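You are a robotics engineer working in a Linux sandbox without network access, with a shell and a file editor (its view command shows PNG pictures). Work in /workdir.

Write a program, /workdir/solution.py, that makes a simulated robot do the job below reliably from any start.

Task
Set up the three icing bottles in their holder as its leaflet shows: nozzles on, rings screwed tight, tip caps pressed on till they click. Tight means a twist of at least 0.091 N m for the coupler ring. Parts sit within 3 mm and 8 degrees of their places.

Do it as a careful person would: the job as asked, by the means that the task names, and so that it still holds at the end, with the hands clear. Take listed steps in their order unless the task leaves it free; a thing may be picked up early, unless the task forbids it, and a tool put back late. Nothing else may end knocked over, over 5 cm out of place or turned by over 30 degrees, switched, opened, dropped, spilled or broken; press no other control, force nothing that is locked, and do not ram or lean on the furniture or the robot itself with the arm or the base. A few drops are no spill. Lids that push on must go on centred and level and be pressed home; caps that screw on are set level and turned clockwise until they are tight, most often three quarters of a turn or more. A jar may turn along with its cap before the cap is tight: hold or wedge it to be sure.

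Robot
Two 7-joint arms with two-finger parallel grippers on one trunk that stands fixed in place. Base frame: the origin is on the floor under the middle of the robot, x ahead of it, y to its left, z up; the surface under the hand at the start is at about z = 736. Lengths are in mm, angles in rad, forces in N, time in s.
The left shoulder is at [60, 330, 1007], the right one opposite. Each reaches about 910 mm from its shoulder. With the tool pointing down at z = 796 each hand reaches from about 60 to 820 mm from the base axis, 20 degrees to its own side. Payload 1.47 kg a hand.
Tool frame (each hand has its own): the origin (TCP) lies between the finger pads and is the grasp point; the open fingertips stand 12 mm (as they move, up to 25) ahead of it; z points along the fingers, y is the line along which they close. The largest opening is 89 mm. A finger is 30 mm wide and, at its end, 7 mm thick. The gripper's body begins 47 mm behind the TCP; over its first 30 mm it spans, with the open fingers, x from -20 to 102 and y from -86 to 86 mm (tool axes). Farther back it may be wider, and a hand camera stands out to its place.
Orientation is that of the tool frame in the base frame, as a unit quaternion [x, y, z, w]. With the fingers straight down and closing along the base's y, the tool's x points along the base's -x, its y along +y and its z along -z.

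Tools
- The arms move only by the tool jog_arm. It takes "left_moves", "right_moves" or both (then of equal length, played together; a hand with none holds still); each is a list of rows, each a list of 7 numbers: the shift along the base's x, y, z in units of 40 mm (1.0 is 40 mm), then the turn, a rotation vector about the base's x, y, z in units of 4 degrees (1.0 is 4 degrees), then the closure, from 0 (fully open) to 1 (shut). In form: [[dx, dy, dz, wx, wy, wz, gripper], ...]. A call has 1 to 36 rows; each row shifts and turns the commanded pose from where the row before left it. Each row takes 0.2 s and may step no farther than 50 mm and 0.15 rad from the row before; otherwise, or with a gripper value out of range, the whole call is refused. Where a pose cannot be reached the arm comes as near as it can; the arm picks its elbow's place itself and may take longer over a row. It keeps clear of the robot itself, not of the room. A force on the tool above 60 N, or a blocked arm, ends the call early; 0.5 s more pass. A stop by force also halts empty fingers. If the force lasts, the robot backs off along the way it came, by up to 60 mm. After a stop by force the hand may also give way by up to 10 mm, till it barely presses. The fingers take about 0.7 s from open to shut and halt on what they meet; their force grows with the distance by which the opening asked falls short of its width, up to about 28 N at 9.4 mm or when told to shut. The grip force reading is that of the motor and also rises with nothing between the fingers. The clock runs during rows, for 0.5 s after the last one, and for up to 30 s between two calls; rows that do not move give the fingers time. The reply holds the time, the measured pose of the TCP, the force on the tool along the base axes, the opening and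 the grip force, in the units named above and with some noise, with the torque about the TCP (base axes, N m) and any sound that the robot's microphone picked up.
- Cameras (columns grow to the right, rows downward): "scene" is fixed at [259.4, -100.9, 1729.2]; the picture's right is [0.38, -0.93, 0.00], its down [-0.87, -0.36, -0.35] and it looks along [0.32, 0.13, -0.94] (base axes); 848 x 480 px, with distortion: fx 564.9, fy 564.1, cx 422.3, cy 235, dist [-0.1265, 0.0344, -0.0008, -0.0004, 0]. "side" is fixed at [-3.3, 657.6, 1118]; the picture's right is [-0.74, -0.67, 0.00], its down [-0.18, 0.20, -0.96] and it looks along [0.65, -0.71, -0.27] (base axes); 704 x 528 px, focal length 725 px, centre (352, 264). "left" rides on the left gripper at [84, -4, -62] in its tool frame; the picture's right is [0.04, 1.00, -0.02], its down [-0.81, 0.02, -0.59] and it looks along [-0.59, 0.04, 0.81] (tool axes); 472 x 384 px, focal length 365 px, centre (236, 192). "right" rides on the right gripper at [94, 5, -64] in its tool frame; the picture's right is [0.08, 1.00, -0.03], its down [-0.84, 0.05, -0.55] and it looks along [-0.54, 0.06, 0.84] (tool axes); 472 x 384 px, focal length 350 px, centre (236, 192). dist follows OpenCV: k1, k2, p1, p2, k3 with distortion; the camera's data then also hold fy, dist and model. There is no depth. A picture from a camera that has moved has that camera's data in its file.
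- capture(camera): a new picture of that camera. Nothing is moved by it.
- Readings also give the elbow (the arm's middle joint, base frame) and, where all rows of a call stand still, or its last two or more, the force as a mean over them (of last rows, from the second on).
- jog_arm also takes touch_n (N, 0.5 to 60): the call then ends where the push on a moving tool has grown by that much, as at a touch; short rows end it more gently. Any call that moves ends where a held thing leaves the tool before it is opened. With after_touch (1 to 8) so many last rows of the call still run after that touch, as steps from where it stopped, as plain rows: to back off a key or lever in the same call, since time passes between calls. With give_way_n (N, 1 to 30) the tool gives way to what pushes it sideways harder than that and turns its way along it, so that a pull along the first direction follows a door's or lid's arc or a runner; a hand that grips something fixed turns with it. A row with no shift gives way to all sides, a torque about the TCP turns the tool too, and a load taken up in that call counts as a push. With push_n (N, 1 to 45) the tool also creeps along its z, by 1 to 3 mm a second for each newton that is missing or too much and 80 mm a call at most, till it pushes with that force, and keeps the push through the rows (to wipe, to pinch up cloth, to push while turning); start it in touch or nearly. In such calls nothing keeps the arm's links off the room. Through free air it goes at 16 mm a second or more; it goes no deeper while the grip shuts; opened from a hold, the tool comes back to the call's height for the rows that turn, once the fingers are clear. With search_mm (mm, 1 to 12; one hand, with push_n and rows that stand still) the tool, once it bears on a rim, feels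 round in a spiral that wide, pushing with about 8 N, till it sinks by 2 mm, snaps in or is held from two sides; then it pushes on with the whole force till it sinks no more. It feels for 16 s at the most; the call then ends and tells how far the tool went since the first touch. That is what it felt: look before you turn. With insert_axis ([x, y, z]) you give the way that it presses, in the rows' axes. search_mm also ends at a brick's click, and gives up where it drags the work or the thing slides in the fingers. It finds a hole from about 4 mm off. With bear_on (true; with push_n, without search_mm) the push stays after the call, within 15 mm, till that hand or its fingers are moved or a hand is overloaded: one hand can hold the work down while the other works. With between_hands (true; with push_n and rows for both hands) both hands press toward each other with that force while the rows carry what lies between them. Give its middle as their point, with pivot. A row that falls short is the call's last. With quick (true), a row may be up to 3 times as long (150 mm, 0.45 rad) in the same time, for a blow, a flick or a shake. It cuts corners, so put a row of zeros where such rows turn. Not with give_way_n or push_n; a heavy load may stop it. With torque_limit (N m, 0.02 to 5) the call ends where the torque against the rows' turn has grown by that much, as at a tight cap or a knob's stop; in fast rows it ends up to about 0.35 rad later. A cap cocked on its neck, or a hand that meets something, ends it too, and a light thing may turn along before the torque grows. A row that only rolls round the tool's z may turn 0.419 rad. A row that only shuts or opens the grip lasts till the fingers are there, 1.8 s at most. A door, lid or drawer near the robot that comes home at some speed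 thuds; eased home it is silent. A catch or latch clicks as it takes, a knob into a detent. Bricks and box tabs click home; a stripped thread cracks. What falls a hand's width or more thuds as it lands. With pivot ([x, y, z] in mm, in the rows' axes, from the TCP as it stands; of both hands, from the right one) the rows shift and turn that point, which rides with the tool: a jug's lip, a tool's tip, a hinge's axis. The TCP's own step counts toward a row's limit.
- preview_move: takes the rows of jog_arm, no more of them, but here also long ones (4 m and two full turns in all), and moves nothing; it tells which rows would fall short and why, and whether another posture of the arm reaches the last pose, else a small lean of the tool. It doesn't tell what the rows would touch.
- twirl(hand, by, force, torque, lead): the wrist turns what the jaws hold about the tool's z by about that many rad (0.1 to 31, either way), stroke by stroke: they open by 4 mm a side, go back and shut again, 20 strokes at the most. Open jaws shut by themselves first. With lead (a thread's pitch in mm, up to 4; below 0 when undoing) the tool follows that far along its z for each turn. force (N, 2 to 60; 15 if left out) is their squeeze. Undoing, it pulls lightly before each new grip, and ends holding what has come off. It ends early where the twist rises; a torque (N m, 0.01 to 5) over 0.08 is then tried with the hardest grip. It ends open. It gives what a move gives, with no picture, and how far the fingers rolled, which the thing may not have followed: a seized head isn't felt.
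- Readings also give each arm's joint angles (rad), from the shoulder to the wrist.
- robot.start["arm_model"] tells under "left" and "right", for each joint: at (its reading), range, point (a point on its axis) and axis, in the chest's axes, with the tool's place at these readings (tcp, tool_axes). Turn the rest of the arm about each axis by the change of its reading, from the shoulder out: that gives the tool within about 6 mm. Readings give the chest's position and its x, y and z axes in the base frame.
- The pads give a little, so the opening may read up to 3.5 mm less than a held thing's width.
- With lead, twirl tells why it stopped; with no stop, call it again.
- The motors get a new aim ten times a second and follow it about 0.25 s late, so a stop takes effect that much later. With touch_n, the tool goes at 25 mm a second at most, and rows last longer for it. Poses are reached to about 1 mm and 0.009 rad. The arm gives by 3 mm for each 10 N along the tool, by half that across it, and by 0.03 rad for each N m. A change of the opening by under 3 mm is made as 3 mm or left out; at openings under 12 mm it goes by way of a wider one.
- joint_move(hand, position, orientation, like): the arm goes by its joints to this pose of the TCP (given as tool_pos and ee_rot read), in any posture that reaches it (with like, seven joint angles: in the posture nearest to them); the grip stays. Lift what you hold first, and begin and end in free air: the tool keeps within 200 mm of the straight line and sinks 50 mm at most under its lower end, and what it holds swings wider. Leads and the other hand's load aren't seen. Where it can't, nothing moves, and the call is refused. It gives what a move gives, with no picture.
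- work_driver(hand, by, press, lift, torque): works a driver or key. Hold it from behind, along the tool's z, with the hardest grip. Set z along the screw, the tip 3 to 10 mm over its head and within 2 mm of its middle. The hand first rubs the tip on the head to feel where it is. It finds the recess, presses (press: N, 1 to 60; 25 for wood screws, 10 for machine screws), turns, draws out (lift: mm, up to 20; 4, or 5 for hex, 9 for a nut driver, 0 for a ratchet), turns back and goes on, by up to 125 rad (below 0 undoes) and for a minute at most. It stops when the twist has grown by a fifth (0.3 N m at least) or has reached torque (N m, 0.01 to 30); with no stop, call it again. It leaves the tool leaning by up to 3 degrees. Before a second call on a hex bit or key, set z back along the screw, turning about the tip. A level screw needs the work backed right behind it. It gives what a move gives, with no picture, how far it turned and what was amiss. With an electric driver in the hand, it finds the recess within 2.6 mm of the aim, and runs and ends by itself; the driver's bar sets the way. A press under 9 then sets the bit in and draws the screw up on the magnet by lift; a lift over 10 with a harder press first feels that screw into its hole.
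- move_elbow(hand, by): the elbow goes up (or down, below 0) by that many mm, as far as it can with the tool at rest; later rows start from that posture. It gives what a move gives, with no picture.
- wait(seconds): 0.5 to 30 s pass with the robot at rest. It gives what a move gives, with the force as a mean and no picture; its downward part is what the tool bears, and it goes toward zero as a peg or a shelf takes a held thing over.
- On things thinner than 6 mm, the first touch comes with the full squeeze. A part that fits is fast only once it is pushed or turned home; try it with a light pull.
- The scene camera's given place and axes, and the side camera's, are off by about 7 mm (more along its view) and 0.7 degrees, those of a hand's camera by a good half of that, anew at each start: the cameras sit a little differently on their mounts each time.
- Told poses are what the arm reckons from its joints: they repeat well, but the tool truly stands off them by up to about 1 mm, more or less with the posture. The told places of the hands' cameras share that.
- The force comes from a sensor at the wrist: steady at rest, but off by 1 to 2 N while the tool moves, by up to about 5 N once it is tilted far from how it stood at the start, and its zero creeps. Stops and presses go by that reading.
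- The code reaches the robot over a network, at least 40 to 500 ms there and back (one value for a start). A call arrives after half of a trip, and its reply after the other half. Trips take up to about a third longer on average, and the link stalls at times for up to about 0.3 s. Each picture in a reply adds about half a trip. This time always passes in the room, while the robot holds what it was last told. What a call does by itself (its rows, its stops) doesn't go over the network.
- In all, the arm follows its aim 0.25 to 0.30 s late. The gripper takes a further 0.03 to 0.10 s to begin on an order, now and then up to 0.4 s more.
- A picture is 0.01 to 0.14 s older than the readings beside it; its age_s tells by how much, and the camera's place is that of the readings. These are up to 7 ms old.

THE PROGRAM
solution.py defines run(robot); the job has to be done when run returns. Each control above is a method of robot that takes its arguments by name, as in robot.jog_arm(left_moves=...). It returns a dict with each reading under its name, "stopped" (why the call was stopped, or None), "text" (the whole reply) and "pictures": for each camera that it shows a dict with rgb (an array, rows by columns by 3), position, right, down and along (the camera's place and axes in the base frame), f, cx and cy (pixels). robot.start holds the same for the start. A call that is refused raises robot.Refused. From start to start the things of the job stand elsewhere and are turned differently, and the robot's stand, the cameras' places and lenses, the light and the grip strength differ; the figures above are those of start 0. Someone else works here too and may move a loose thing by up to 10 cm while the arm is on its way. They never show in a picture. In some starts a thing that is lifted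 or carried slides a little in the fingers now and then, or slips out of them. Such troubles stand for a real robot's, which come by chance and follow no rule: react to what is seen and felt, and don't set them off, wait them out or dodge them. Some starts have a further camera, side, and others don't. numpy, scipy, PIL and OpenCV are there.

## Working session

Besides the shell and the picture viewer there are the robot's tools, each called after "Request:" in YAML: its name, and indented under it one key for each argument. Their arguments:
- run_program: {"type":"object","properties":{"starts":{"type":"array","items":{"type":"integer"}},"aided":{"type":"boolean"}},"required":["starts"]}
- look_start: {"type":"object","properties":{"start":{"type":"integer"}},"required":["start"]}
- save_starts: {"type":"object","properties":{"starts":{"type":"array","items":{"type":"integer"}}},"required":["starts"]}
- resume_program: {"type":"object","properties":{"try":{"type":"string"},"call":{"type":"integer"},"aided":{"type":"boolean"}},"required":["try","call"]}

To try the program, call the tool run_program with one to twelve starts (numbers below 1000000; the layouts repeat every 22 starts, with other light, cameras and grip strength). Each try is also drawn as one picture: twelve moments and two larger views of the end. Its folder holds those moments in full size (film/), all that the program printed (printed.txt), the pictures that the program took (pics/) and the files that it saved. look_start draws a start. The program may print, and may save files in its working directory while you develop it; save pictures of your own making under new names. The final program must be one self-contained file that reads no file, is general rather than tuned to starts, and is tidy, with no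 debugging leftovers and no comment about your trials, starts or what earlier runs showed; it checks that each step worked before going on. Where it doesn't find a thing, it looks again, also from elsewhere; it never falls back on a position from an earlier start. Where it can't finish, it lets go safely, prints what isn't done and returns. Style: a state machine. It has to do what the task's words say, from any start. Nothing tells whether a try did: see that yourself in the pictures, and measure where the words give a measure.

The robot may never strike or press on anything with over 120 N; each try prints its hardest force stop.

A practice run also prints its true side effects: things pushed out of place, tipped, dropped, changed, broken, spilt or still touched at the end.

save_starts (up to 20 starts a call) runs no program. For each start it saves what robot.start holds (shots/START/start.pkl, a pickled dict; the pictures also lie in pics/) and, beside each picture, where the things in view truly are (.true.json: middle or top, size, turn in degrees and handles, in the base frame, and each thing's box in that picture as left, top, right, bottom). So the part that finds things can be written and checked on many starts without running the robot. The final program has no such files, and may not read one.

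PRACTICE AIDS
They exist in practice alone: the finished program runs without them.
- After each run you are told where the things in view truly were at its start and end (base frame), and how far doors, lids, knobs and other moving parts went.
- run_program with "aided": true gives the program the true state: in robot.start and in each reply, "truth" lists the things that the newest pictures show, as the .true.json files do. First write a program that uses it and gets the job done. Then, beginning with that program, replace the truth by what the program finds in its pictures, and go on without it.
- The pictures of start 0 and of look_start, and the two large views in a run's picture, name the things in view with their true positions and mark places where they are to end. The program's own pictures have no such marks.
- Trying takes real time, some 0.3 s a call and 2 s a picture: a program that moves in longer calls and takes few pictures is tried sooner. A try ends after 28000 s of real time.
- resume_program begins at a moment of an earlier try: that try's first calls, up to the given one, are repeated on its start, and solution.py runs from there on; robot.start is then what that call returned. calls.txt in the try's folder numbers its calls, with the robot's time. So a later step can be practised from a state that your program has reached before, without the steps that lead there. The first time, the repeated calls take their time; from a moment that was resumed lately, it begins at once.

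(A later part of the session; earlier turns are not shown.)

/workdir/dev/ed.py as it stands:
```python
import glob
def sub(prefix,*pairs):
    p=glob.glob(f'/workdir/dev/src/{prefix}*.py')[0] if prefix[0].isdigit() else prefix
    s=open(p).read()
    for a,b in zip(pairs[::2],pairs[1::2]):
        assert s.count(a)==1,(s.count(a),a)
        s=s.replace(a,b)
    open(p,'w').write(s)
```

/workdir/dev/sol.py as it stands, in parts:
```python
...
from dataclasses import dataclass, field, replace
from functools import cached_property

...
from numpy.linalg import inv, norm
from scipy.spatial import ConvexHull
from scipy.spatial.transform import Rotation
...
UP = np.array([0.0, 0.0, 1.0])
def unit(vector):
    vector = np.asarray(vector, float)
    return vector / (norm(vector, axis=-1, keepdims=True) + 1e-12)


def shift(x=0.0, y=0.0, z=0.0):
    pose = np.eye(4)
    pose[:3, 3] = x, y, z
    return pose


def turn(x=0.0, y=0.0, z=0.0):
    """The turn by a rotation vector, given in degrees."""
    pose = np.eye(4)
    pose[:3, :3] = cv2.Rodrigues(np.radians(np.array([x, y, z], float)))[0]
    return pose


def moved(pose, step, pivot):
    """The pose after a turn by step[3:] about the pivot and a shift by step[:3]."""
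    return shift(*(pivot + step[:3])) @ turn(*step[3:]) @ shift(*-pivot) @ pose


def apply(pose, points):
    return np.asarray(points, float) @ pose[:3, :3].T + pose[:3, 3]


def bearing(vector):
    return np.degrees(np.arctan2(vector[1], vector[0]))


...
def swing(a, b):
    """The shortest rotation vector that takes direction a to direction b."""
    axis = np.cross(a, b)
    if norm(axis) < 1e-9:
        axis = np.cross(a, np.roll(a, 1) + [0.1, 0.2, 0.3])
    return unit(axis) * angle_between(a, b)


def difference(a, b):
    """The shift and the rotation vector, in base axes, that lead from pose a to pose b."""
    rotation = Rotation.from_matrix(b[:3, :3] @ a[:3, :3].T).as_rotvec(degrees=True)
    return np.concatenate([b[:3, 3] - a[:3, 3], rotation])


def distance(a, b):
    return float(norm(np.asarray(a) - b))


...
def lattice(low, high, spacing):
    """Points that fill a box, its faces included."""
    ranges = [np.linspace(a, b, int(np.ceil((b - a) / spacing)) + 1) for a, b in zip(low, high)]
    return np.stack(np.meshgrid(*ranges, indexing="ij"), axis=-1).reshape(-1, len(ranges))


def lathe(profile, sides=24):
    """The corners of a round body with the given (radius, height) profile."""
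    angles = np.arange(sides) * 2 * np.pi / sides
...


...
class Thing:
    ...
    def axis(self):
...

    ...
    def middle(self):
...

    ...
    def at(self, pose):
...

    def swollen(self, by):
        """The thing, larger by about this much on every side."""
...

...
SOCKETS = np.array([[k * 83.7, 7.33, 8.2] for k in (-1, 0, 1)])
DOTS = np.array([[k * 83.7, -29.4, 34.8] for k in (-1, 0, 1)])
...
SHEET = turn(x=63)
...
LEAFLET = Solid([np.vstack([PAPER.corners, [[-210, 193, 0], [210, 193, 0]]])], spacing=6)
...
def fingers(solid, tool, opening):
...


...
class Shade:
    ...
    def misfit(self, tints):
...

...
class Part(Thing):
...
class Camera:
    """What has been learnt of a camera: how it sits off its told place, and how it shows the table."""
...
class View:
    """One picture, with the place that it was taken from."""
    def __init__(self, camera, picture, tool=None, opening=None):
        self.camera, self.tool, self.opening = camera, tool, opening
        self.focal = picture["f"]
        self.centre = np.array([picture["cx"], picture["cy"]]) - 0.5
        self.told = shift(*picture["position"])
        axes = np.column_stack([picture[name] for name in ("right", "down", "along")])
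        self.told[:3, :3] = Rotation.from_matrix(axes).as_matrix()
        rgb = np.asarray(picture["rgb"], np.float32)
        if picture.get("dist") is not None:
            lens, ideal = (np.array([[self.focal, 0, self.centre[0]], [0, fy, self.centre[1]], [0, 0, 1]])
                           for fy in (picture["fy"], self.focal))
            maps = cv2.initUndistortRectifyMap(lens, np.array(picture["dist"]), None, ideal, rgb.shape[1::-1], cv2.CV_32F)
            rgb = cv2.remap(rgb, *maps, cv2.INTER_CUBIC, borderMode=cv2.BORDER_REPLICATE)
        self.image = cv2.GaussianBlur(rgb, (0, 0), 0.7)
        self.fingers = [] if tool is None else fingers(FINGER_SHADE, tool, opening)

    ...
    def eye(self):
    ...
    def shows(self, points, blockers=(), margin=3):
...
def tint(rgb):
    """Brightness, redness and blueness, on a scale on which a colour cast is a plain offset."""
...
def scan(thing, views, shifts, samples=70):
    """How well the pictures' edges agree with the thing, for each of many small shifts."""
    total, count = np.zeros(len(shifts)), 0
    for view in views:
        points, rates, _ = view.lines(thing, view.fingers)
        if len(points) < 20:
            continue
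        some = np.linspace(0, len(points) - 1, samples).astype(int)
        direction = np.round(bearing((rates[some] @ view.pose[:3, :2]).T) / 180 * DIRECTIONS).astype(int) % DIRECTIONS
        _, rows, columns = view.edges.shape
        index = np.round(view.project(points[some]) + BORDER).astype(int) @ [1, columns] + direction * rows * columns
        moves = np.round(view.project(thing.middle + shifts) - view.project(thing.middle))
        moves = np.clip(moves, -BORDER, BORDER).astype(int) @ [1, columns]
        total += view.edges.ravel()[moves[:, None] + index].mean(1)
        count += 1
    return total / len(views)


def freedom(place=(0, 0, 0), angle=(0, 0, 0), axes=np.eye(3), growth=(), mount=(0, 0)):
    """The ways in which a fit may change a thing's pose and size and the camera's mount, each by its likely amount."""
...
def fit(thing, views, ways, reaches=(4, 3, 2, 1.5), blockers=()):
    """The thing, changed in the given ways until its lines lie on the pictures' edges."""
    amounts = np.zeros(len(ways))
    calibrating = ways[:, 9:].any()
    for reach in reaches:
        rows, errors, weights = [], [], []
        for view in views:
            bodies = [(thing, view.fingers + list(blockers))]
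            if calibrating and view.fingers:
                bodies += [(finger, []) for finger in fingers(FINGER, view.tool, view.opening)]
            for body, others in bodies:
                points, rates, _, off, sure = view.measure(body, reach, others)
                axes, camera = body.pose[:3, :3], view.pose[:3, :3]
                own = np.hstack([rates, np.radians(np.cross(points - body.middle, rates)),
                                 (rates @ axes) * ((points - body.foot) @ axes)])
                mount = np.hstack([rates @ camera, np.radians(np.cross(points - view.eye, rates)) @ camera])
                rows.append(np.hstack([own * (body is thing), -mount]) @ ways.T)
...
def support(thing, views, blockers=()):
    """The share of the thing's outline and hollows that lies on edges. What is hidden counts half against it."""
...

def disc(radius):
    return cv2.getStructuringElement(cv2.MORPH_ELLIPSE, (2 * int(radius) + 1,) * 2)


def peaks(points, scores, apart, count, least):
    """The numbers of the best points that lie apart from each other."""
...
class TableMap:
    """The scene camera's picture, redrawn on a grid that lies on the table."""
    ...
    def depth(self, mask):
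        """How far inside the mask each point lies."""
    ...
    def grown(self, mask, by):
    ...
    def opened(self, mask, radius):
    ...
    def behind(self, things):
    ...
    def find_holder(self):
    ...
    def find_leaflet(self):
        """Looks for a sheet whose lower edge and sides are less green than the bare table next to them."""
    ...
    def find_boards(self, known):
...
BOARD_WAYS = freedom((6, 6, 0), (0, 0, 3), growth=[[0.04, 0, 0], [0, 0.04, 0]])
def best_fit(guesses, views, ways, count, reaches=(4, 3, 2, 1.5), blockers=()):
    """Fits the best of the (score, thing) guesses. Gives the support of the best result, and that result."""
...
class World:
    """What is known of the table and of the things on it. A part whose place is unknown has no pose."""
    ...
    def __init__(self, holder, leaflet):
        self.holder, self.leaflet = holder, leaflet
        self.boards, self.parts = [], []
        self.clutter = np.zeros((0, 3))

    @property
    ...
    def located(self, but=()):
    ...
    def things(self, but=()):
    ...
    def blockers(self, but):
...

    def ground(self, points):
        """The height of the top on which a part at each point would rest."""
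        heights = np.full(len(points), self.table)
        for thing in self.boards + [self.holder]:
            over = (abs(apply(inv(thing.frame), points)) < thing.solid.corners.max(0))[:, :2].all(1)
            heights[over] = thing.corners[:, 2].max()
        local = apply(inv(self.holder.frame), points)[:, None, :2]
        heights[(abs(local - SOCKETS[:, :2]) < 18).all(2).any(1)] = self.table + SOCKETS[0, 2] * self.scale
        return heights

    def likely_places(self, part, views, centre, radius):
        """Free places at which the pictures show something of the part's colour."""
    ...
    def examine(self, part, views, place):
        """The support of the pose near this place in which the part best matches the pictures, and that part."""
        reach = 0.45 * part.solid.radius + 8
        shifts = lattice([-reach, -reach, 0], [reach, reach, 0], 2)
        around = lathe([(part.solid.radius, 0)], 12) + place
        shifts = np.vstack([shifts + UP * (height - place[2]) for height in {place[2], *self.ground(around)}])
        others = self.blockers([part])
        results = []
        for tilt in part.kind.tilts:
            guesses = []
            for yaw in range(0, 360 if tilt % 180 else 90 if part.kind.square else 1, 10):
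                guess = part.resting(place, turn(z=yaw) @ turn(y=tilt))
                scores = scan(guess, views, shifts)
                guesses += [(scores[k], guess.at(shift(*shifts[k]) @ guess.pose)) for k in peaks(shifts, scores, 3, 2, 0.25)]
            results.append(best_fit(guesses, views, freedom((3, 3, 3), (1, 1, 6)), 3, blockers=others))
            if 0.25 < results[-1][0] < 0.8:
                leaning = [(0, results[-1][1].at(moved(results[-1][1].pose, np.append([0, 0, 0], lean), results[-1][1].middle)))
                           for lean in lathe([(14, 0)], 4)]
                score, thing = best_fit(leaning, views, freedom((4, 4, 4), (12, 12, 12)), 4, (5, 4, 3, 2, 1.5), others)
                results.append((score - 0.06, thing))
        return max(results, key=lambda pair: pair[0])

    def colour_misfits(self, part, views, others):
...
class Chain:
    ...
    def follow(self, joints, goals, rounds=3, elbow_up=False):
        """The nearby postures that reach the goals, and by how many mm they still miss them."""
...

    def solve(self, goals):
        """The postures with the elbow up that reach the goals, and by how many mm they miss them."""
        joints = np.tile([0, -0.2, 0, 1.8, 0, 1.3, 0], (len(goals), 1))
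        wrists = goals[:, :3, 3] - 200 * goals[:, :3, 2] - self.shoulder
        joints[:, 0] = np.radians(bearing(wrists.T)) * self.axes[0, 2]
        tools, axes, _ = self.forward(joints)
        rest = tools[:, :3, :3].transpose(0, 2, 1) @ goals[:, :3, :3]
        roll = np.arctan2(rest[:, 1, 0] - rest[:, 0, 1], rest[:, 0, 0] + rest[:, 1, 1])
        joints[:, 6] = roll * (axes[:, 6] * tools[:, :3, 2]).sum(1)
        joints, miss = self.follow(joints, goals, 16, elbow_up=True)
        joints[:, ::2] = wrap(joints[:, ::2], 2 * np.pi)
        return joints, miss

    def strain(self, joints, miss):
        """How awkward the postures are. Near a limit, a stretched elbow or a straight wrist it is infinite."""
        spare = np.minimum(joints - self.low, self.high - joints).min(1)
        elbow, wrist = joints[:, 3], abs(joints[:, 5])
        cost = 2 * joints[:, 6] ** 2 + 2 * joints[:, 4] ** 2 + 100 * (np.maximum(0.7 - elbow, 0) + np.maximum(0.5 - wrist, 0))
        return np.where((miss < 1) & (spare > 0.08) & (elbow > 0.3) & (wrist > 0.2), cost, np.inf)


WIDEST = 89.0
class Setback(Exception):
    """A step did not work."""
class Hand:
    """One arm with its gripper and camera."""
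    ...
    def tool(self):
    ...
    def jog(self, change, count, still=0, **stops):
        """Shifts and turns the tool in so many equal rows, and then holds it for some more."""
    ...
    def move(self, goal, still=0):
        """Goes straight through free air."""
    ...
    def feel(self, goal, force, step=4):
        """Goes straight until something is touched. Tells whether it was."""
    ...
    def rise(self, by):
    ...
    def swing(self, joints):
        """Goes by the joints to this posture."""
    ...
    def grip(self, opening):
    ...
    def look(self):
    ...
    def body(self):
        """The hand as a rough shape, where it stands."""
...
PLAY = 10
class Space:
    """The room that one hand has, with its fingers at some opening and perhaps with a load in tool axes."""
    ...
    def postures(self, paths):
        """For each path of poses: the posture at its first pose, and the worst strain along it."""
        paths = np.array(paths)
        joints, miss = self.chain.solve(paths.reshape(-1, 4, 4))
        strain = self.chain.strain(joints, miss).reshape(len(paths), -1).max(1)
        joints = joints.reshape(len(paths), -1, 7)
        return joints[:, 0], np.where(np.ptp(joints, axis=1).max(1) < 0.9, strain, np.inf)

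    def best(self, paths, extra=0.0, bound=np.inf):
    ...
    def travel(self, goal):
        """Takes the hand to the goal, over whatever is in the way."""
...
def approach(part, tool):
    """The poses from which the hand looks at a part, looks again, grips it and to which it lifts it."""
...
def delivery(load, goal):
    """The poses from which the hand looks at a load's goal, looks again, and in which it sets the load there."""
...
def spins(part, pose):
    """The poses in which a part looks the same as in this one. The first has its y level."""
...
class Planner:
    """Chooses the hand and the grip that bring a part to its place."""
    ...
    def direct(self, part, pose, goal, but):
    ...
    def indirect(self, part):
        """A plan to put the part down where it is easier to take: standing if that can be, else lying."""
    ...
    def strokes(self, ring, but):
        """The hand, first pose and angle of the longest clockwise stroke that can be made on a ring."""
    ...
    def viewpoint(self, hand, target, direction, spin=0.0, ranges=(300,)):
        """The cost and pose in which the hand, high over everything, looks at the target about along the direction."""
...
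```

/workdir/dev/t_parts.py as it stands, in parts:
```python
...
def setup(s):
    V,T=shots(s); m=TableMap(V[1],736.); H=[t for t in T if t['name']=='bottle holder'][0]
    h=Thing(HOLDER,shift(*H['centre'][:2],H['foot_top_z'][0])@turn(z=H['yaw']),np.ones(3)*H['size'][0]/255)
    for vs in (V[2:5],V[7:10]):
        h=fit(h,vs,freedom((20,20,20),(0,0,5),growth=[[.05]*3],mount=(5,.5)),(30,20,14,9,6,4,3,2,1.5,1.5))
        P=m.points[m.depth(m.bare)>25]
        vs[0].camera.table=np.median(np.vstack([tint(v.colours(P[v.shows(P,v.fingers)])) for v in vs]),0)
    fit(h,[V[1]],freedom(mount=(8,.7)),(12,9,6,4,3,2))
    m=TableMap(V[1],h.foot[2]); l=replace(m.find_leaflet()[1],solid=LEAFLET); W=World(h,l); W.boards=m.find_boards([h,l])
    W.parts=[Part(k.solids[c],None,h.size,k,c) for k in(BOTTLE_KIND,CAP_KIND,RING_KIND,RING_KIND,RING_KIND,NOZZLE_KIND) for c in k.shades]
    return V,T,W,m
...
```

```bash
cd /workdir/dev && python3 - <<'EOF'
from ed import sub
sub('50','def solve(self, goals):','def solve(self, goals, wrist=1.2):','[0, -0.2, 0, 1.8, 0, 1.3, 0]','[0, 0.5, 0, 1.8, 0, wrist, 0]',
'''2 * np.pi)
        return joints, miss
''','''2 * np.pi)
        flipped = abs(joints[:, 4]) > np.pi / 2
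        if wrist > 0 and flipped.any():
            joints[flipped], miss[flipped] = self.solve(goals[flipped], -wrist)
        return joints, miss
''','Near a limit, a stretched elbow or a straight wrist it','Near a limit or a stretched elbow it',
'100 * (np.maximum(0.7 - elbow, 0) + np.maximum(0.5 - wrist, 0))','40 * np.maximum(0.95 - elbow, 0) + 20 * np.maximum(0.3 - wrist, 0)',
'(elbow > 0.3) & (wrist > 0.2)','(elbow > 0.62) & (abs(joints[:, 2]) < 1)')
sub('60','''        joints, miss = self.chain.solve(paths.reshape(-1, 4, 4))
        strain = self.chain.strain(joints, miss).reshape(len(paths), -1).max(1)
        joints = joints.reshape(len(paths), -1, 7)
        return joints[:, 0], np.where(np.ptp(joints, axis=1).max(1) < 0.9, strain, np.inf)
''','''        states = [self.chain.solve(paths[:, 0])]
        for k in range(1, paths.shape[1]):
            states.append(self.chain.follow(states[-1][0], paths[:, k], 6))
        return states[0][0], np.max([self.chain.strain(*state) for state in states], axis=0)
''')
s=open('src/45_world.py').read()
s=s.replace('''    def ground(''','''    def obstacles(self, but=()):
        """Points on all that a hand must keep clear of."""
        wall = apply(self.leaflet.pose, lattice([-700, 210, 0], [700, 210, 500], 40))
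        return np.vstack([thing.surface for thing in self.things(but)] + [self.clutter, wall])

    def free_places(self, wish, but):
        """A few places on the bare table, far from everything and near the wish."""
        chart = self.chart
        places = chart.points[chart.depth(chart.top) > 110][::7]
        rooms = cKDTree(self.obstacles(but)[:, :2]).query(places[:, :2])[0]
        scores = np.minimum(rooms, 110) - 0.15 * norm((places - wish)[:, :2], axis=1)
        return places[peaks(places, np.where(rooms > 50, scores, -99), 70, 3, -90)]

    def take_in(self, chart, hands):
        """Notes the boards that an overview shows, and takes everything else that is large and unknown for a mound."""
        self.chart = chart
        bodies = [hand.body().swollen(25) for hand in hands]
        self.boards = chart.find_boards([self.holder, self.leaflet] + bodies)
        unknown = chart.opened(chart.top & ~chart.opened(chart.bare, 8) & ~chart.grown(chart.behind(self.things() + bodies), 8), 20)
        heights = np.minimum(25 + 1.5 * chart.depth(unknown), 120)
        tops = (chart.points + np.outer(heights, UP))[chart.grown(unknown, 8)][::5]
        self.clutter = tops

    def move_holder(self, holder, stacked):
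        """Notes a new pose of the holder; the parts in it go along."""
        for part in stacked:
            part.pose = holder.pose @ inv(self.holder.pose) @ part.pose
        self.holder.pose = holder.pose

    def ground(''').replace('''        self.clutter = np.zeros((0, 3))
''','''        self.chart, self.clutter = None, np.zeros((0, 3))
''').replace('''        return max(results, key=lambda pair: pair[0])
''','''        return max(results, key=lambda pair: pair[0] and pair[0] - 0.3 * self.belied(pair[1], views))

    @staticmethod
    def belied(part, views):
        """Whether a cap is dark where its closed end should show, or bright where its open end should."""
        if part.kind is not CAP_KIND or 45 < part.tilt < 135:
            return False
        end = part.solid.middle + UP * part.solid.middle[2] * np.sign(part.axis[2])
        inner, whole = (apply(part.frame, lathe([(radius, 0) for radius in radii]) + end) for radii in ((2, 4), (6, 7.5, 9)))
        darkness = np.mean([np.percentile(view.colours(whole).max(1), 75) / np.median(view.colours(inner).max(1)) for view in views])
        return (darkness > 1.35) != (part.tilt > 90)
''')
open('src/45_world.py','w').write(s)
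sub('00','import ConvexHull','import ConvexHull, cKDTree')
s=open('src/40_finding.py').read()
s+='''def track(thing, views, ways, blockers=(), reach=10):
    """Finds a thing that stands about as expected, but may have been shifted sideways."""
    shifts = lattice([-reach, -reach, 0], [reach, reach, 0], 1)
    scores = scan(thing, views, shifts)
    guesses = [(scores[k], thing.at(shift(*shifts[k]) @ thing.pose)) for k in peaks(shifts, scores, 2.5, 2, 0)]
    return best_fit(guesses + [(0, thing)], views, ways, 3, (7, 5, 3, 2, 1.5), blockers)


def find_load(load, view):
    """Finds a part in the fingers. Its pose is in tool axes."""
    axes, part = view.tool[:3, :3], load.at(view.tool @ load.pose)
    score, found = best_fit([(0, part)], [view], freedom((0.6, 0.4, 0.6), (0.7, 1.5, 0.7), axes), 1, (6, 4, 3, 2))
    shifts = lattice([-16, 0, -12], [16, 0, 20], 1) @ axes.T
    guesses = []
    for angle in range(-32, 33, 8):
        guess = part.at(moved(part.pose, np.append([0, 0, 0], axes[:, 1] * angle), apply(view.tool, [0, 0, 18])))
        scores = scan(guess, [view], shifts) - 0.004 * norm(shifts, axis=1) - 0.002 * abs(angle)
        guesses.append((scores.max(), guess.at(shift(*shifts[scores.argmax()]) @ guess.pose)))
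    slid = best_fit(guesses, [view], freedom((3, 0.4, 3), (0.7, 6, 0.7), axes), 4, (6, 4, 3, 2))
    if slid[0] > score + 0.08:
        score, found = slid
    return score, load.at(inv(view.tool) @ found.pose)


'''
open('src/40_finding.py','w').write(s)
EOF
cat > src/47_leaflet.py <<'EOF'
# Where the leaflet's steps draw the part of each socket: mm to the right of its middle, and up from its lower edge.
DRAWINGS = {NOZZLE_KIND: [(22.5, 219.3), (49.5, 214.8), (76.5, 209.4)],
            BOTTLE_KIND: [(22.5, 187.1), (49.5, 182.2), (76.5, 177.2)],
            CAP_KIND: [(-182.0, 88.6), (-155.5, 84.6), (-128.0, 81.2)]}


def read_leaflet(leaflet, view):
    return {NOZZLE_KIND: ("gold", "silver", "black")}


def dot_colours(holder, views):
    tints = np.median([view.tints(apply(holder.frame, DOTS)) for view in views], axis=0)
    shades = CAP_KIND.shades
    return min(itertools.permutations(shades), key=lambda order: sum(shades[c].misfit(t) for c, t in zip(order, tints)))


EOF
cat > src/70_job.py <<'EOF'
# ---------------------------------------------------------------------------------------------
# The job
# ---------------------------------------------------------------------------------------------

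STACK = (BOTTLE_KIND, NOZZLE_KIND, RING_KIND, CAP_KIND)
SNUG, TIGHT = 0.08, 0.17
PITCH = 3.2
ON_FOOT = freedom((4, 4, 1.5), (0, 0, 4))


class Stage(IntEnum):
    BOTTLE = 0
    NOZZLE = 1
    RING = 2
    SCREW = 3
    CAP = 4
    CLICK = 5
    DONE = 6


@dataclass(eq=False)
class Socket:
    """One place in the holder: what belongs there, and how far it has got."""
    number: int
    colours: dict
    stack: list = field(default_factory=list)
    stage: Stage = Stage.BOTTLE
    setbacks: int = 0

    def __str__(self):
        lack = ("is not in the holder", "has no nozzle", "has no ring", "has a loose ring", "has no cap",
                "has a cap that has not clicked", "is complete")
        return f"the {self.colours[BOTTLE_KIND]} bottle {lack[self.stage]}"


class Job:
    """The state machine. Each state is a method that returns the next state, or None at the end."""

    def __init__(self, robot):
        self.robot = robot
        self.hands = [Hand(robot, side) for side in ("left", "right")]
        self.hand = self.hands[0]
        self.scene = Camera()
        self.world = self.planner = None
        self.sockets, self.socket = [], None
        self.plan, self.holding = None, False
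        self.clues, self.given_up = [], []
        self.setbacks = 0

    def run(self):
        state = self.overview
        while state:
            try:
                state = state()
            except Setback as setback:
                print(f"{state.__name__}: {setback}")
                self.setbacks += 1
                if self.socket:
                    self.socket.setbacks += 1
                state = self.recover if self.world and self.setbacks < 30 else self.finish

    # ----- states: getting to know the table

    def overview(self):
        for hand in self.hands:
            hand.grip(WIDEST)
            hand.swing(hand.chain.solve(hand.rest[None])[0][0])
        for view in self.wide_views():
            chart = TableMap(view, USUAL_TABLE)
            (holder_score, holder), (paper_score, paper) = chart.find_holder(), chart.find_leaflet()
            if holder_score > 0.4 and paper_score > 0.25:
                self.world = World(holder, replace(paper, solid=LEAFLET))
                self.world.take_in(chart, self.hands)
                self.planner = Planner(self.hands, self.world)
                return self.calibrate
        raise Setback("the holder or the leaflet was not found")

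    def calibrate(self):
        """Each hand learns how its camera sits from its own fingers and from three views of the holder."""
        world, holders = self.world, []
        ways = freedom((20, 20, 20), (0, 0, 5), growth=[[0.05] * 3], mount=(5, 0.5))
        for hand in self.hands[::-1]:
            target = apply(world.holder.frame, [0, 0, DOTS[0, 2]])
            views = [self.view_of(target, self.slant(hand, target, outward, sideways), [hand], spin, (length, 330))
                     for outward, sideways, spin, length in ((5, -25, -45, 280), (25, 0, 0, 230), (5, 25, 45, 280))]
            guess = holders[0] if holders else track(world.holder, views, ON_FOOT, reach=30)[1]
            holder = fit(guess, views, ways, (30, 20, 14, 9, 6, 4, 3, 2, 1.5, 1.5))
            if support(holder, views) < 0.55:
                hand.camera.mount = np.eye(4)
                raise Setback("the holder is not where the overview showed it")
            bare = world.chart.points[world.chart.depth(world.chart.bare) > 30]
            hand.camera.table = np.median(np.vstack([tint(v.colours(bare[v.shows(bare, v.fingers)])) for v in views]), axis=0)
            holders.append(holder)
        world.holder = replace(holder, pose=moved(holder.pose, difference(holder.pose, holders[0].pose) / 2, holder.foot),
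                               size=(holder.size + holders[0].size) / 2)
        self.dots = dot_colours(holder, views)
        if world.chart.view.camera is self.scene:
            fit(world.holder, [world.chart.view], freedom(mount=(8, 0.7)), (14, 12, 9, 6, 4, 3, 2))
        chart = TableMap(world.chart.view, world.table)
        world.leaflet.pose = chart.find_leaflet()[1].pose
        world.take_in(chart, self.hands)
        return self.read

    def read(self):
        world = self.world
        sheet = world.leaflet.pose @ SHEET
        view = self.view_of(apply(sheet, [20, 170, 0]), unit(-sheet[:3, 2] - 0.3 * UP), self.hands, 150, (270, 320, 380))
        colours = read_leaflet(world.leaflet, view)
        colours[BOTTLE_KIND] = colours[CAP_KIND] = self.dots
        colours[RING_KIND] = ("white",) * 3
        self.sockets = [Socket(k, {kind: order[k] for kind, order in colours.items()}) for k in range(3)]
        world.parts = [Part(kind.solids[colour], None, world.holder.size, kind, colour)
                       for kind in (BOTTLE_KIND, CAP_KIND, RING_KIND, NOZZLE_KIND) for colour in sorted(colours[kind])]
        return self.choose

    def search(self):
        """Finds the parts whose place is unknown: where they were lost, where the overview hints, and then all over."""
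        world = self.world
        for place in itertools.chain(self.clues, self.hinted_places(), self.all_places()):
            try:
                views = self.stereo(np.append(place[:2], world.table + 15))
            except Setback:
                continue
            world.boards = [fit(board, views, BOARD_WAYS, (7, 5, 3, 2), world.blockers([])) for board in world.boards]
            for part in self.missing():
                world.search(part, views, np.append(place[:2], world.table), 220)
            if not self.missing():
                break
        self.clues = []
        self.given_up += self.missing()
        world.note_clutter()
        return self.choose

    # ----- states: bringing a part to its place

    def choose(self):
        """Takes the leaflet's steps in their order, and within a step the part that is best done now."""
        self.socket = None
        if self.missing():
            return self.search
        due = [socket for socket in self.sockets if socket.stage < Stage.DONE and socket.setbacks < 8]
        for self.socket in due:
            if self.socket.stage in (Stage.SCREW, Stage.CLICK):
                return self.screw if self.socket.stage == Stage.SCREW else self.click
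        if not due:
            return self.finish
        due = [socket for socket in due if socket.stage == min(other.stage for other in due)]
        kind = STACK[len(due[0].stack)]
        pairs = [(socket, part) for socket in due for part in self.world.located(but=self.stacked())
                 if part.kind is kind and part.colour == socket.colours[kind]]
        pairs = [(socket, part) for socket, part in pairs if kind is not RING_KIND or socket is due[0]]
        plans = [(socket, self.planner.direct(part, part.pose, self.goal(socket), self.below(socket))) for socket, part in pairs]
        if not any(plan for _, plan in plans):
            plans = [(socket, self.planner.indirect(part)) for socket, part in pairs]
        if not any(plan for _, plan in plans):
            self.socket = due[0]
            self.forget(*(part for _, part in pairs))
            raise Setback(f"no {kind.name} can be taken")
        self.socket, self.plan = min((pair for pair in plans if pair[1]), key=lambda pair: pair[1].cost - abs(pair[1].lean))
        return self.take

    def take(self):
        plan, part = self.plan, self.plan.part
        hand = self.use(plan.hand)
        hand.grip(plan.opening)
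        Space(hand, self.world, plan.opening).travel(approach(part, part.pose @ inv(plan.hold))[0])
        ways = freedom((4, 4, 2), (8, 8, 0)) if 6 < part.tilt < 45 else ON_FOOT
        views = []
        for number in (1, 2):
            views.append(hand.look())
            score, found = track(part, views, ways, self.world.blockers([part]), reach=10 if number == 1 else 2)
            if score < 0.42:
                self.forget(part)
                raise Setback(f"the {part} is not where it was")
            part.pose = found.pose
            goal = approach(part, part.pose @ inv(plan.hold))[number]
            if hand.feel(goal, 5):
                if number == 1 or distance(hand.tool[:3, 3], goal[:3, 3]) > 3:
                    self.forget(part)
                    raise Setback(f"the fingers met something on their way to the {part}")
                hand.rise(1.5)
        hand.grip(0)
        if not self.grips(part):
            self.forget(part)
            raise Setback(f"the fingers closed to {hand.opening:.0f} mm, which is not the width of the {part}")
        self.holding = True
        if hand.rise(45) or not self.grips(part):
            raise Setback(f"the {part} did not come up")
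        return self.put_on if plan.stopover is None else self.put_aside

    def put_aside(self):
        """Puts the part on the table, to be taken again with another grip."""
        plan, hand = self.plan, self.hand
        self.carry(shift(z=50) @ plan.stopover @ inv(plan.hold))
        self.find_load(hand.look())
        hand.feel(shift(z=-6) @ plan.stopover @ inv(plan.hold), 4)
        self.let_go()
        hand.rise(60)
        plan.part.pose = plan.stopover
        self.forget(plan.part)
        self.socket.setbacks += 1
        return self.choose

    def put_on(self):
        plan, hand, socket, part = self.plan, self.hand, self.socket, self.plan.part
        kind, views, spin = part.kind, [], None
        for number in (0, 1):
            if spin is None:
                goal = self.planner.place(plan, spins(part, self.goal(socket)), self.below(socket))[1]
                if goal is None:
                    raise Setback(f"the {part} can't reach its place in this grip")
                spin = inv(self.goal(socket)) @ goal
            pose = delivery(plan.load, self.goal(socket) @ spin)[number]
            self.carry(pose) if number == 0 else hand.move(pose, still=1)
            views.append(hand.look())
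            self.find_load(views[-1])
            self.find_base(socket, views)
        seat = delivery(plan.load, self.goal(socket) @ spin)[2]
        hand.heard = ""
        touched = hand.feel(shift(z=-7) @ seat, 6 if kind is BOTTLE_KIND else 4)
        short = hand.tool[2, 3] - seat[2, 3]
        if not self.grips(part) or not touched or short > 3.5:
            raise Setback(f"the {part} stopped {short:.0f} mm over its seat")
        if kind is CAP_KIND:
            self.press()
        part.pose = hand.tool @ plan.hold
        self.let_go()
        hand.move(delivery(plan.load, part.pose)[1])
        socket.stack.append(part)
        socket.stage += 2 if kind is CAP_KIND and self.clicked() else 1
        hand.move(delivery(plan.load, part.pose)[0], still=1)
        return self.check

    def check(self):
        socket = self.socket
        part = socket.stack[-1]
        score, found = track(part, [self.hand.look()], freedom((3, 3, 1), (4, 4, 3)), self.world.blockers([part]), reach=4)
        self.checked = score, found
        part.pose = self.goal(replace(socket, stack=socket.stack[:-1]))
        return self.choose

    # ----- states: making a part fast

    def screw(self):
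        socket = self.socket
        ring = socket.stack[-1]
        hand, first, sweep = self.planner.strokes(ring, socket.stack)
        if hand is None:
            raise Setback("no hand can turn the ring")
        first = shift(*-ring.foot) @ first
        opening = RING_KIND.width * self.world.scale + PLAY
        self.use(hand).grip(opening)
        Space(hand, self.world, opening).travel(shift(*ring.foot) @ first @ shift(z=-70))
        self.find_base(socket, [hand.look()])
        if hand.feel(shift(*ring.foot) @ first, 5):
            raise Setback("the fingers met something on their way to the ring")
        snug, turned = False, 0
        while turned < 1500:
            hand.grip(0)
            if not self.grips(ring):
                raise Setback("the ring is not between the fingers")
            before = hand.tool
            angle, pace, limit = (min(sweep, 40), 2, TIGHT) if snug else (min(sweep, 280), 8, SNUG)
            stopped = hand.jog([0, 0, -PITCH * angle / 360, 0, 0, -angle], int(np.ceil(angle / pace)), torque_limit=limit)
            turned += (20 - difference(before, hand.tool)[5]) % 360 - 20
            ring.pose = shift(z=hand.tool[2, 3] - before[2, 3]) @ ring.pose
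            hand.grip(opening)
            if snug and stopped:
                hand.move(hand.tool @ shift(z=-60))
                socket.stage += 1
                return self.choose
            snug = bool(stopped)
            back = (20 - difference(first, hand.tool)[5]) % 360 - 20
            if not snug or sweep - back < 40:
                change = difference(hand.tool, shift(*ring.foot) @ turn(z=-back) @ first) + [0, 0, 0, 0, 0, back]
                hand.jog(change, int(abs(back) / 8) + 1)
        raise Setback("the ring does not get tight")

    def click(self):
        raise Setback("no click")

    # ----- states: when something has gone wrong, and the end

    def recover(self):
        hand = self.hand
        if self.holding and not self.grips(self.plan.part):
            self.holding = False
            self.plan.part.pose = hand.tool
            self.forget(self.plan.part)
        if not self.holding and hand.closure == 1:
            hand.grip(hand.opening + PLAY)
        hand.rise(np.clip(self.world.table + 190 - hand.tool[2, 3], 0, 60))
        if self.holding:
            return self.put_on
        return self.choose if self.sockets else self.overview

    def finish(self):
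        try:
            if self.holding:
                self.let_go()
            if self.world:
                self.park(self.hand)
        except Setback as setback:
            print(f"finish: {setback}")
        undone = [str(socket) for socket in self.sockets if socket.stage != Stage.DONE]
        if undone or not self.sockets:
            print("Not done: " + ("; ".join(undone) or "no bottle has been set up") + ".")
        else:
            print("Done: the three bottles stand in the holder with their nozzles, tight rings and clicked caps.")

    # ----- what is known

    def stacked(self):
        return [part for socket in self.sockets for part in socket.stack]

    def missing(self):
        return [part for part in self.world.parts if part.pose is None and part not in self.given_up]

    def forget(self, *parts):
        for part in parts:
            self.clues.append(part.middle)
            part.pose = None

    def below(self, socket):
        return socket.stack or [self.world.holder]

    def goal(self, socket):
        """The pose in which the socket's next part is to be set down."""
        if socket.stack:
            return socket.stack[0].pose @ shift(z=STACK[len(socket.stack)].seat * self.world.scale)
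        return self.world.holder.pose @ shift(*SOCKETS[socket.number] * self.world.scale)

    # ----- looking

    def wide_views(self):
        yield View(self.scene, self.robot.capture(camera="scene")["pictures"]["scene"])

    @staticmethod
    def slant(hand, target, outward, sideways):
        return (turn(z=bearing(target - hand.chain.shoulder)) @ turn(x=sideways) @ turn(y=-outward))[:3, :3] @ -UP

    def view_of(self, target, direction, hands, spin, ranges):
        options = [(*self.planner.viewpoint(hand, target, direction, spin, ranges), hand) for hand in hands]
        _, pose, hand = min(options, key=lambda option: option[0] + 10 * (option[2] is not self.hand))
        if pose is None:
            raise Setback("there is no pose to look from")
        self.use(hand).grip(WIDEST)
        Space(hand, self.world, WIDEST).travel(pose)
        return hand.look()

    def stereo(self, target):
        hand = min(self.hands, key=lambda hand: distance(target, hand.chain.shoulder) - 80 * (hand is self.hand))
        return [self.view_of(target, self.slant(hand, target, 8, sideways), [hand], 0, (310, 360, 420)) for sideways in (24, -24)]

    def hinted_places(self):
        """Places around which the overview shows something like the missing parts."""
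        world, seen = self.world, np.zeros((0, 3))
        self.park(self.hand)
        view = next(self.wide_views())
        world.take_in(TableMap(view, world.table), self.hands)
        for _ in range(8):
            hints = []
            for part in self.missing():
                places = world.likely_places(part, [view], world.holder.foot, 650)
                hints += [place for place in places if all(distance(place, other) > 10 for other in [*seen, *hints])][:1]
            if not hints:
                return
            hints = np.array(hints)
            near = hints[norm(hints - hints[0], axis=1) < 230]
            centre = hints[0] + ((near.min(0) + near.max(0)) / 2 - hints[0]).clip(-90, 90)
            seen = np.vstack([seen, hints[0]])
            yield centre

    def all_places(self):
        return lattice([400, -550], [800, 550], 220)

    def find_load(self, view):
        """Notes how the held part sits in the fingers now."""
        score, load = find_load(self.plan.load, view)
        if not self.grips(self.plan.part):
            raise Setback(f"the {self.plan.part} has left the fingers")
        self.plan.hold = load.pose
        view.fingers.append(load.at(view.tool @ load.pose).swollen(1))

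    def find_base(self, socket, views):
        """Notes exactly where the socket, or the bottle in it, stands now."""
        base = self.below(socket)[0]
        others = self.world.blockers([base] + [self.plan.part] * self.holding)
        score, found = track(base, views, ON_FOOT, others)
        if score < 0.25:
            raise Setback("the holder is not where it was")
        if socket.stack:
            for part in socket.stack[::-1]:
                part.pose = shift(*found.foot - base.foot) @ part.pose
        else:
            self.world.move_holder(found, self.stacked())

    # ----- moving

    def use(self, hand):
        if hand is not self.hand:
            self.park(self.hand)
            self.hand = hand
        return hand

    def park(self, hand):
        if distance(hand.tool, hand.rest) > 10:
            Space(hand, self.world, hand.opening).travel(hand.rest)

    def carry(self, goal):
        Space(self.hand, self.world, self.hand.opening, self.plan.load, [self.plan.part]).travel(goal)

    def grips(self, part):
        return self.hand.closure == 1 and abs(self.hand.opening - part.kind.width * self.world.scale) < 3.2

    def let_go(self):
        self.holding = False
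        self.hand.grip(self.plan.opening)

    def clicked(self):
        return "snap" in self.hand.heard or "click" in self.hand.heard

    def press(self):
        """Pushes down harder and harder until a click is heard."""
        for force in (16, 28, 42):
            if not self.clicked():
                self.hand.feel(shift(z=-force * 0.8) @ self.hand.tool, force, step=2)


def run(robot):
    Job(robot).run()
EOF
python3 - <<'EOF'
from ed import sub
sub('00','from functools','from enum import IntEnum\nfrom functools')
sub('40','def disc(radius):\n    return cv2.getStructuringElement(cv2.MORPH_ELLIPSE, (2 * int(radius) + 1,) * 2)\n','USUAL_TABLE = 736.0\n')
s=open('src/45_world.py').read()
a=s.index('    def take_in'); b=s.index('    def move_holder')
s=s[:a]+'''    def take_in(self, chart):
        self.chart = chart
        self.boards = chart.find_boards([self.holder, self.leaflet] + chart.view.fingers)
        self.note_clutter()

    def note_clutter(self):
        """Takes everything large and unknown in the overview for a mound."""
        chart = self.chart
        known = chart.grown(chart.behind(self.things() + chart.view.fingers), 8)
        unknown = chart.opened(chart.top & ~chart.opened(chart.bare, 8) & ~known, 28)
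        heights = np.minimum(25 + 1.5 * chart.depth(unknown), 120)
        self.clutter = (chart.points + np.outer(heights, UP))[chart.grown(unknown, 12)][::5]

'''+s[b:]
open('src/45_world.py','w').write(s)
s=open('src/70_job.py').read().replace('take_in(chart, self.hands)','take_in(chart)').replace('world.table), self.hands)','world.table))')
s=s.replace('''        yield View(self.scene, self.robot.capture(camera="scene")["pictures"]["scene"])
''','''        view = View(self.scene, self.robot.capture(camera="scene")["pictures"]["scene"])
        view.fingers += [hand.body().swollen(10) for hand in self.hands]
        yield view
''')
open('src/70_job.py','w').write(s)
sub('30','if calibrating and view.fingers:','if calibrating and view.tool is not None:')
EOF
sed -i 's/view\.fingers/view.screens/g; s/v\.fingers/v.screens/g; s/self\.fingers/self.screens/g' src/*.py common.py t_parts.py
python3 build.py && python3 -c "import sol"; wc -l sol.py
```

```text
1761 sol.py
```

```bash
cd /workdir && ls && ls dev dev/src && wc -l dev/src/*.py
```

```text
dev
pics
runs
shots
solution.py
start0
view
dev:
build.py
common.py
e1.py
e2.py
e3.py
e4.py
e5.py
ed.py
leaf0.py
look1.py
shape1.py
shape2.py
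sol.py
src
t2.py
t3.py
t4.py
t5.py
t6.py
t7.py
t8.py
t_chain.py
t_holder.py
t_parts.py
t_scene.py
vis0.py
xlib.py

dev/src:
00_header.py
10_geometry.py
20_solids.py
25_kinds.py
30_views.py
40_finding.py
45_world.py
47_leaflet.py
50_chain.py
55_hand.py
60_planner.py
70_job.py
   13 dev/src/00_header.py
  102 dev/src/10_geometry.py
  149 dev/src/20_solids.py
   71 dev/src/25_kinds.py
  244 dev/src/30_views.py
  139 dev/src/40_finding.py
  139 dev/src/45_world.py
   16 dev/src/47_leaflet.py
   71 dev/src/50_chain.py
  104 dev/src/55_hand.py
  280 dev/src/60_planner.py
  433 dev/src/70_job.py
 1761 total
```

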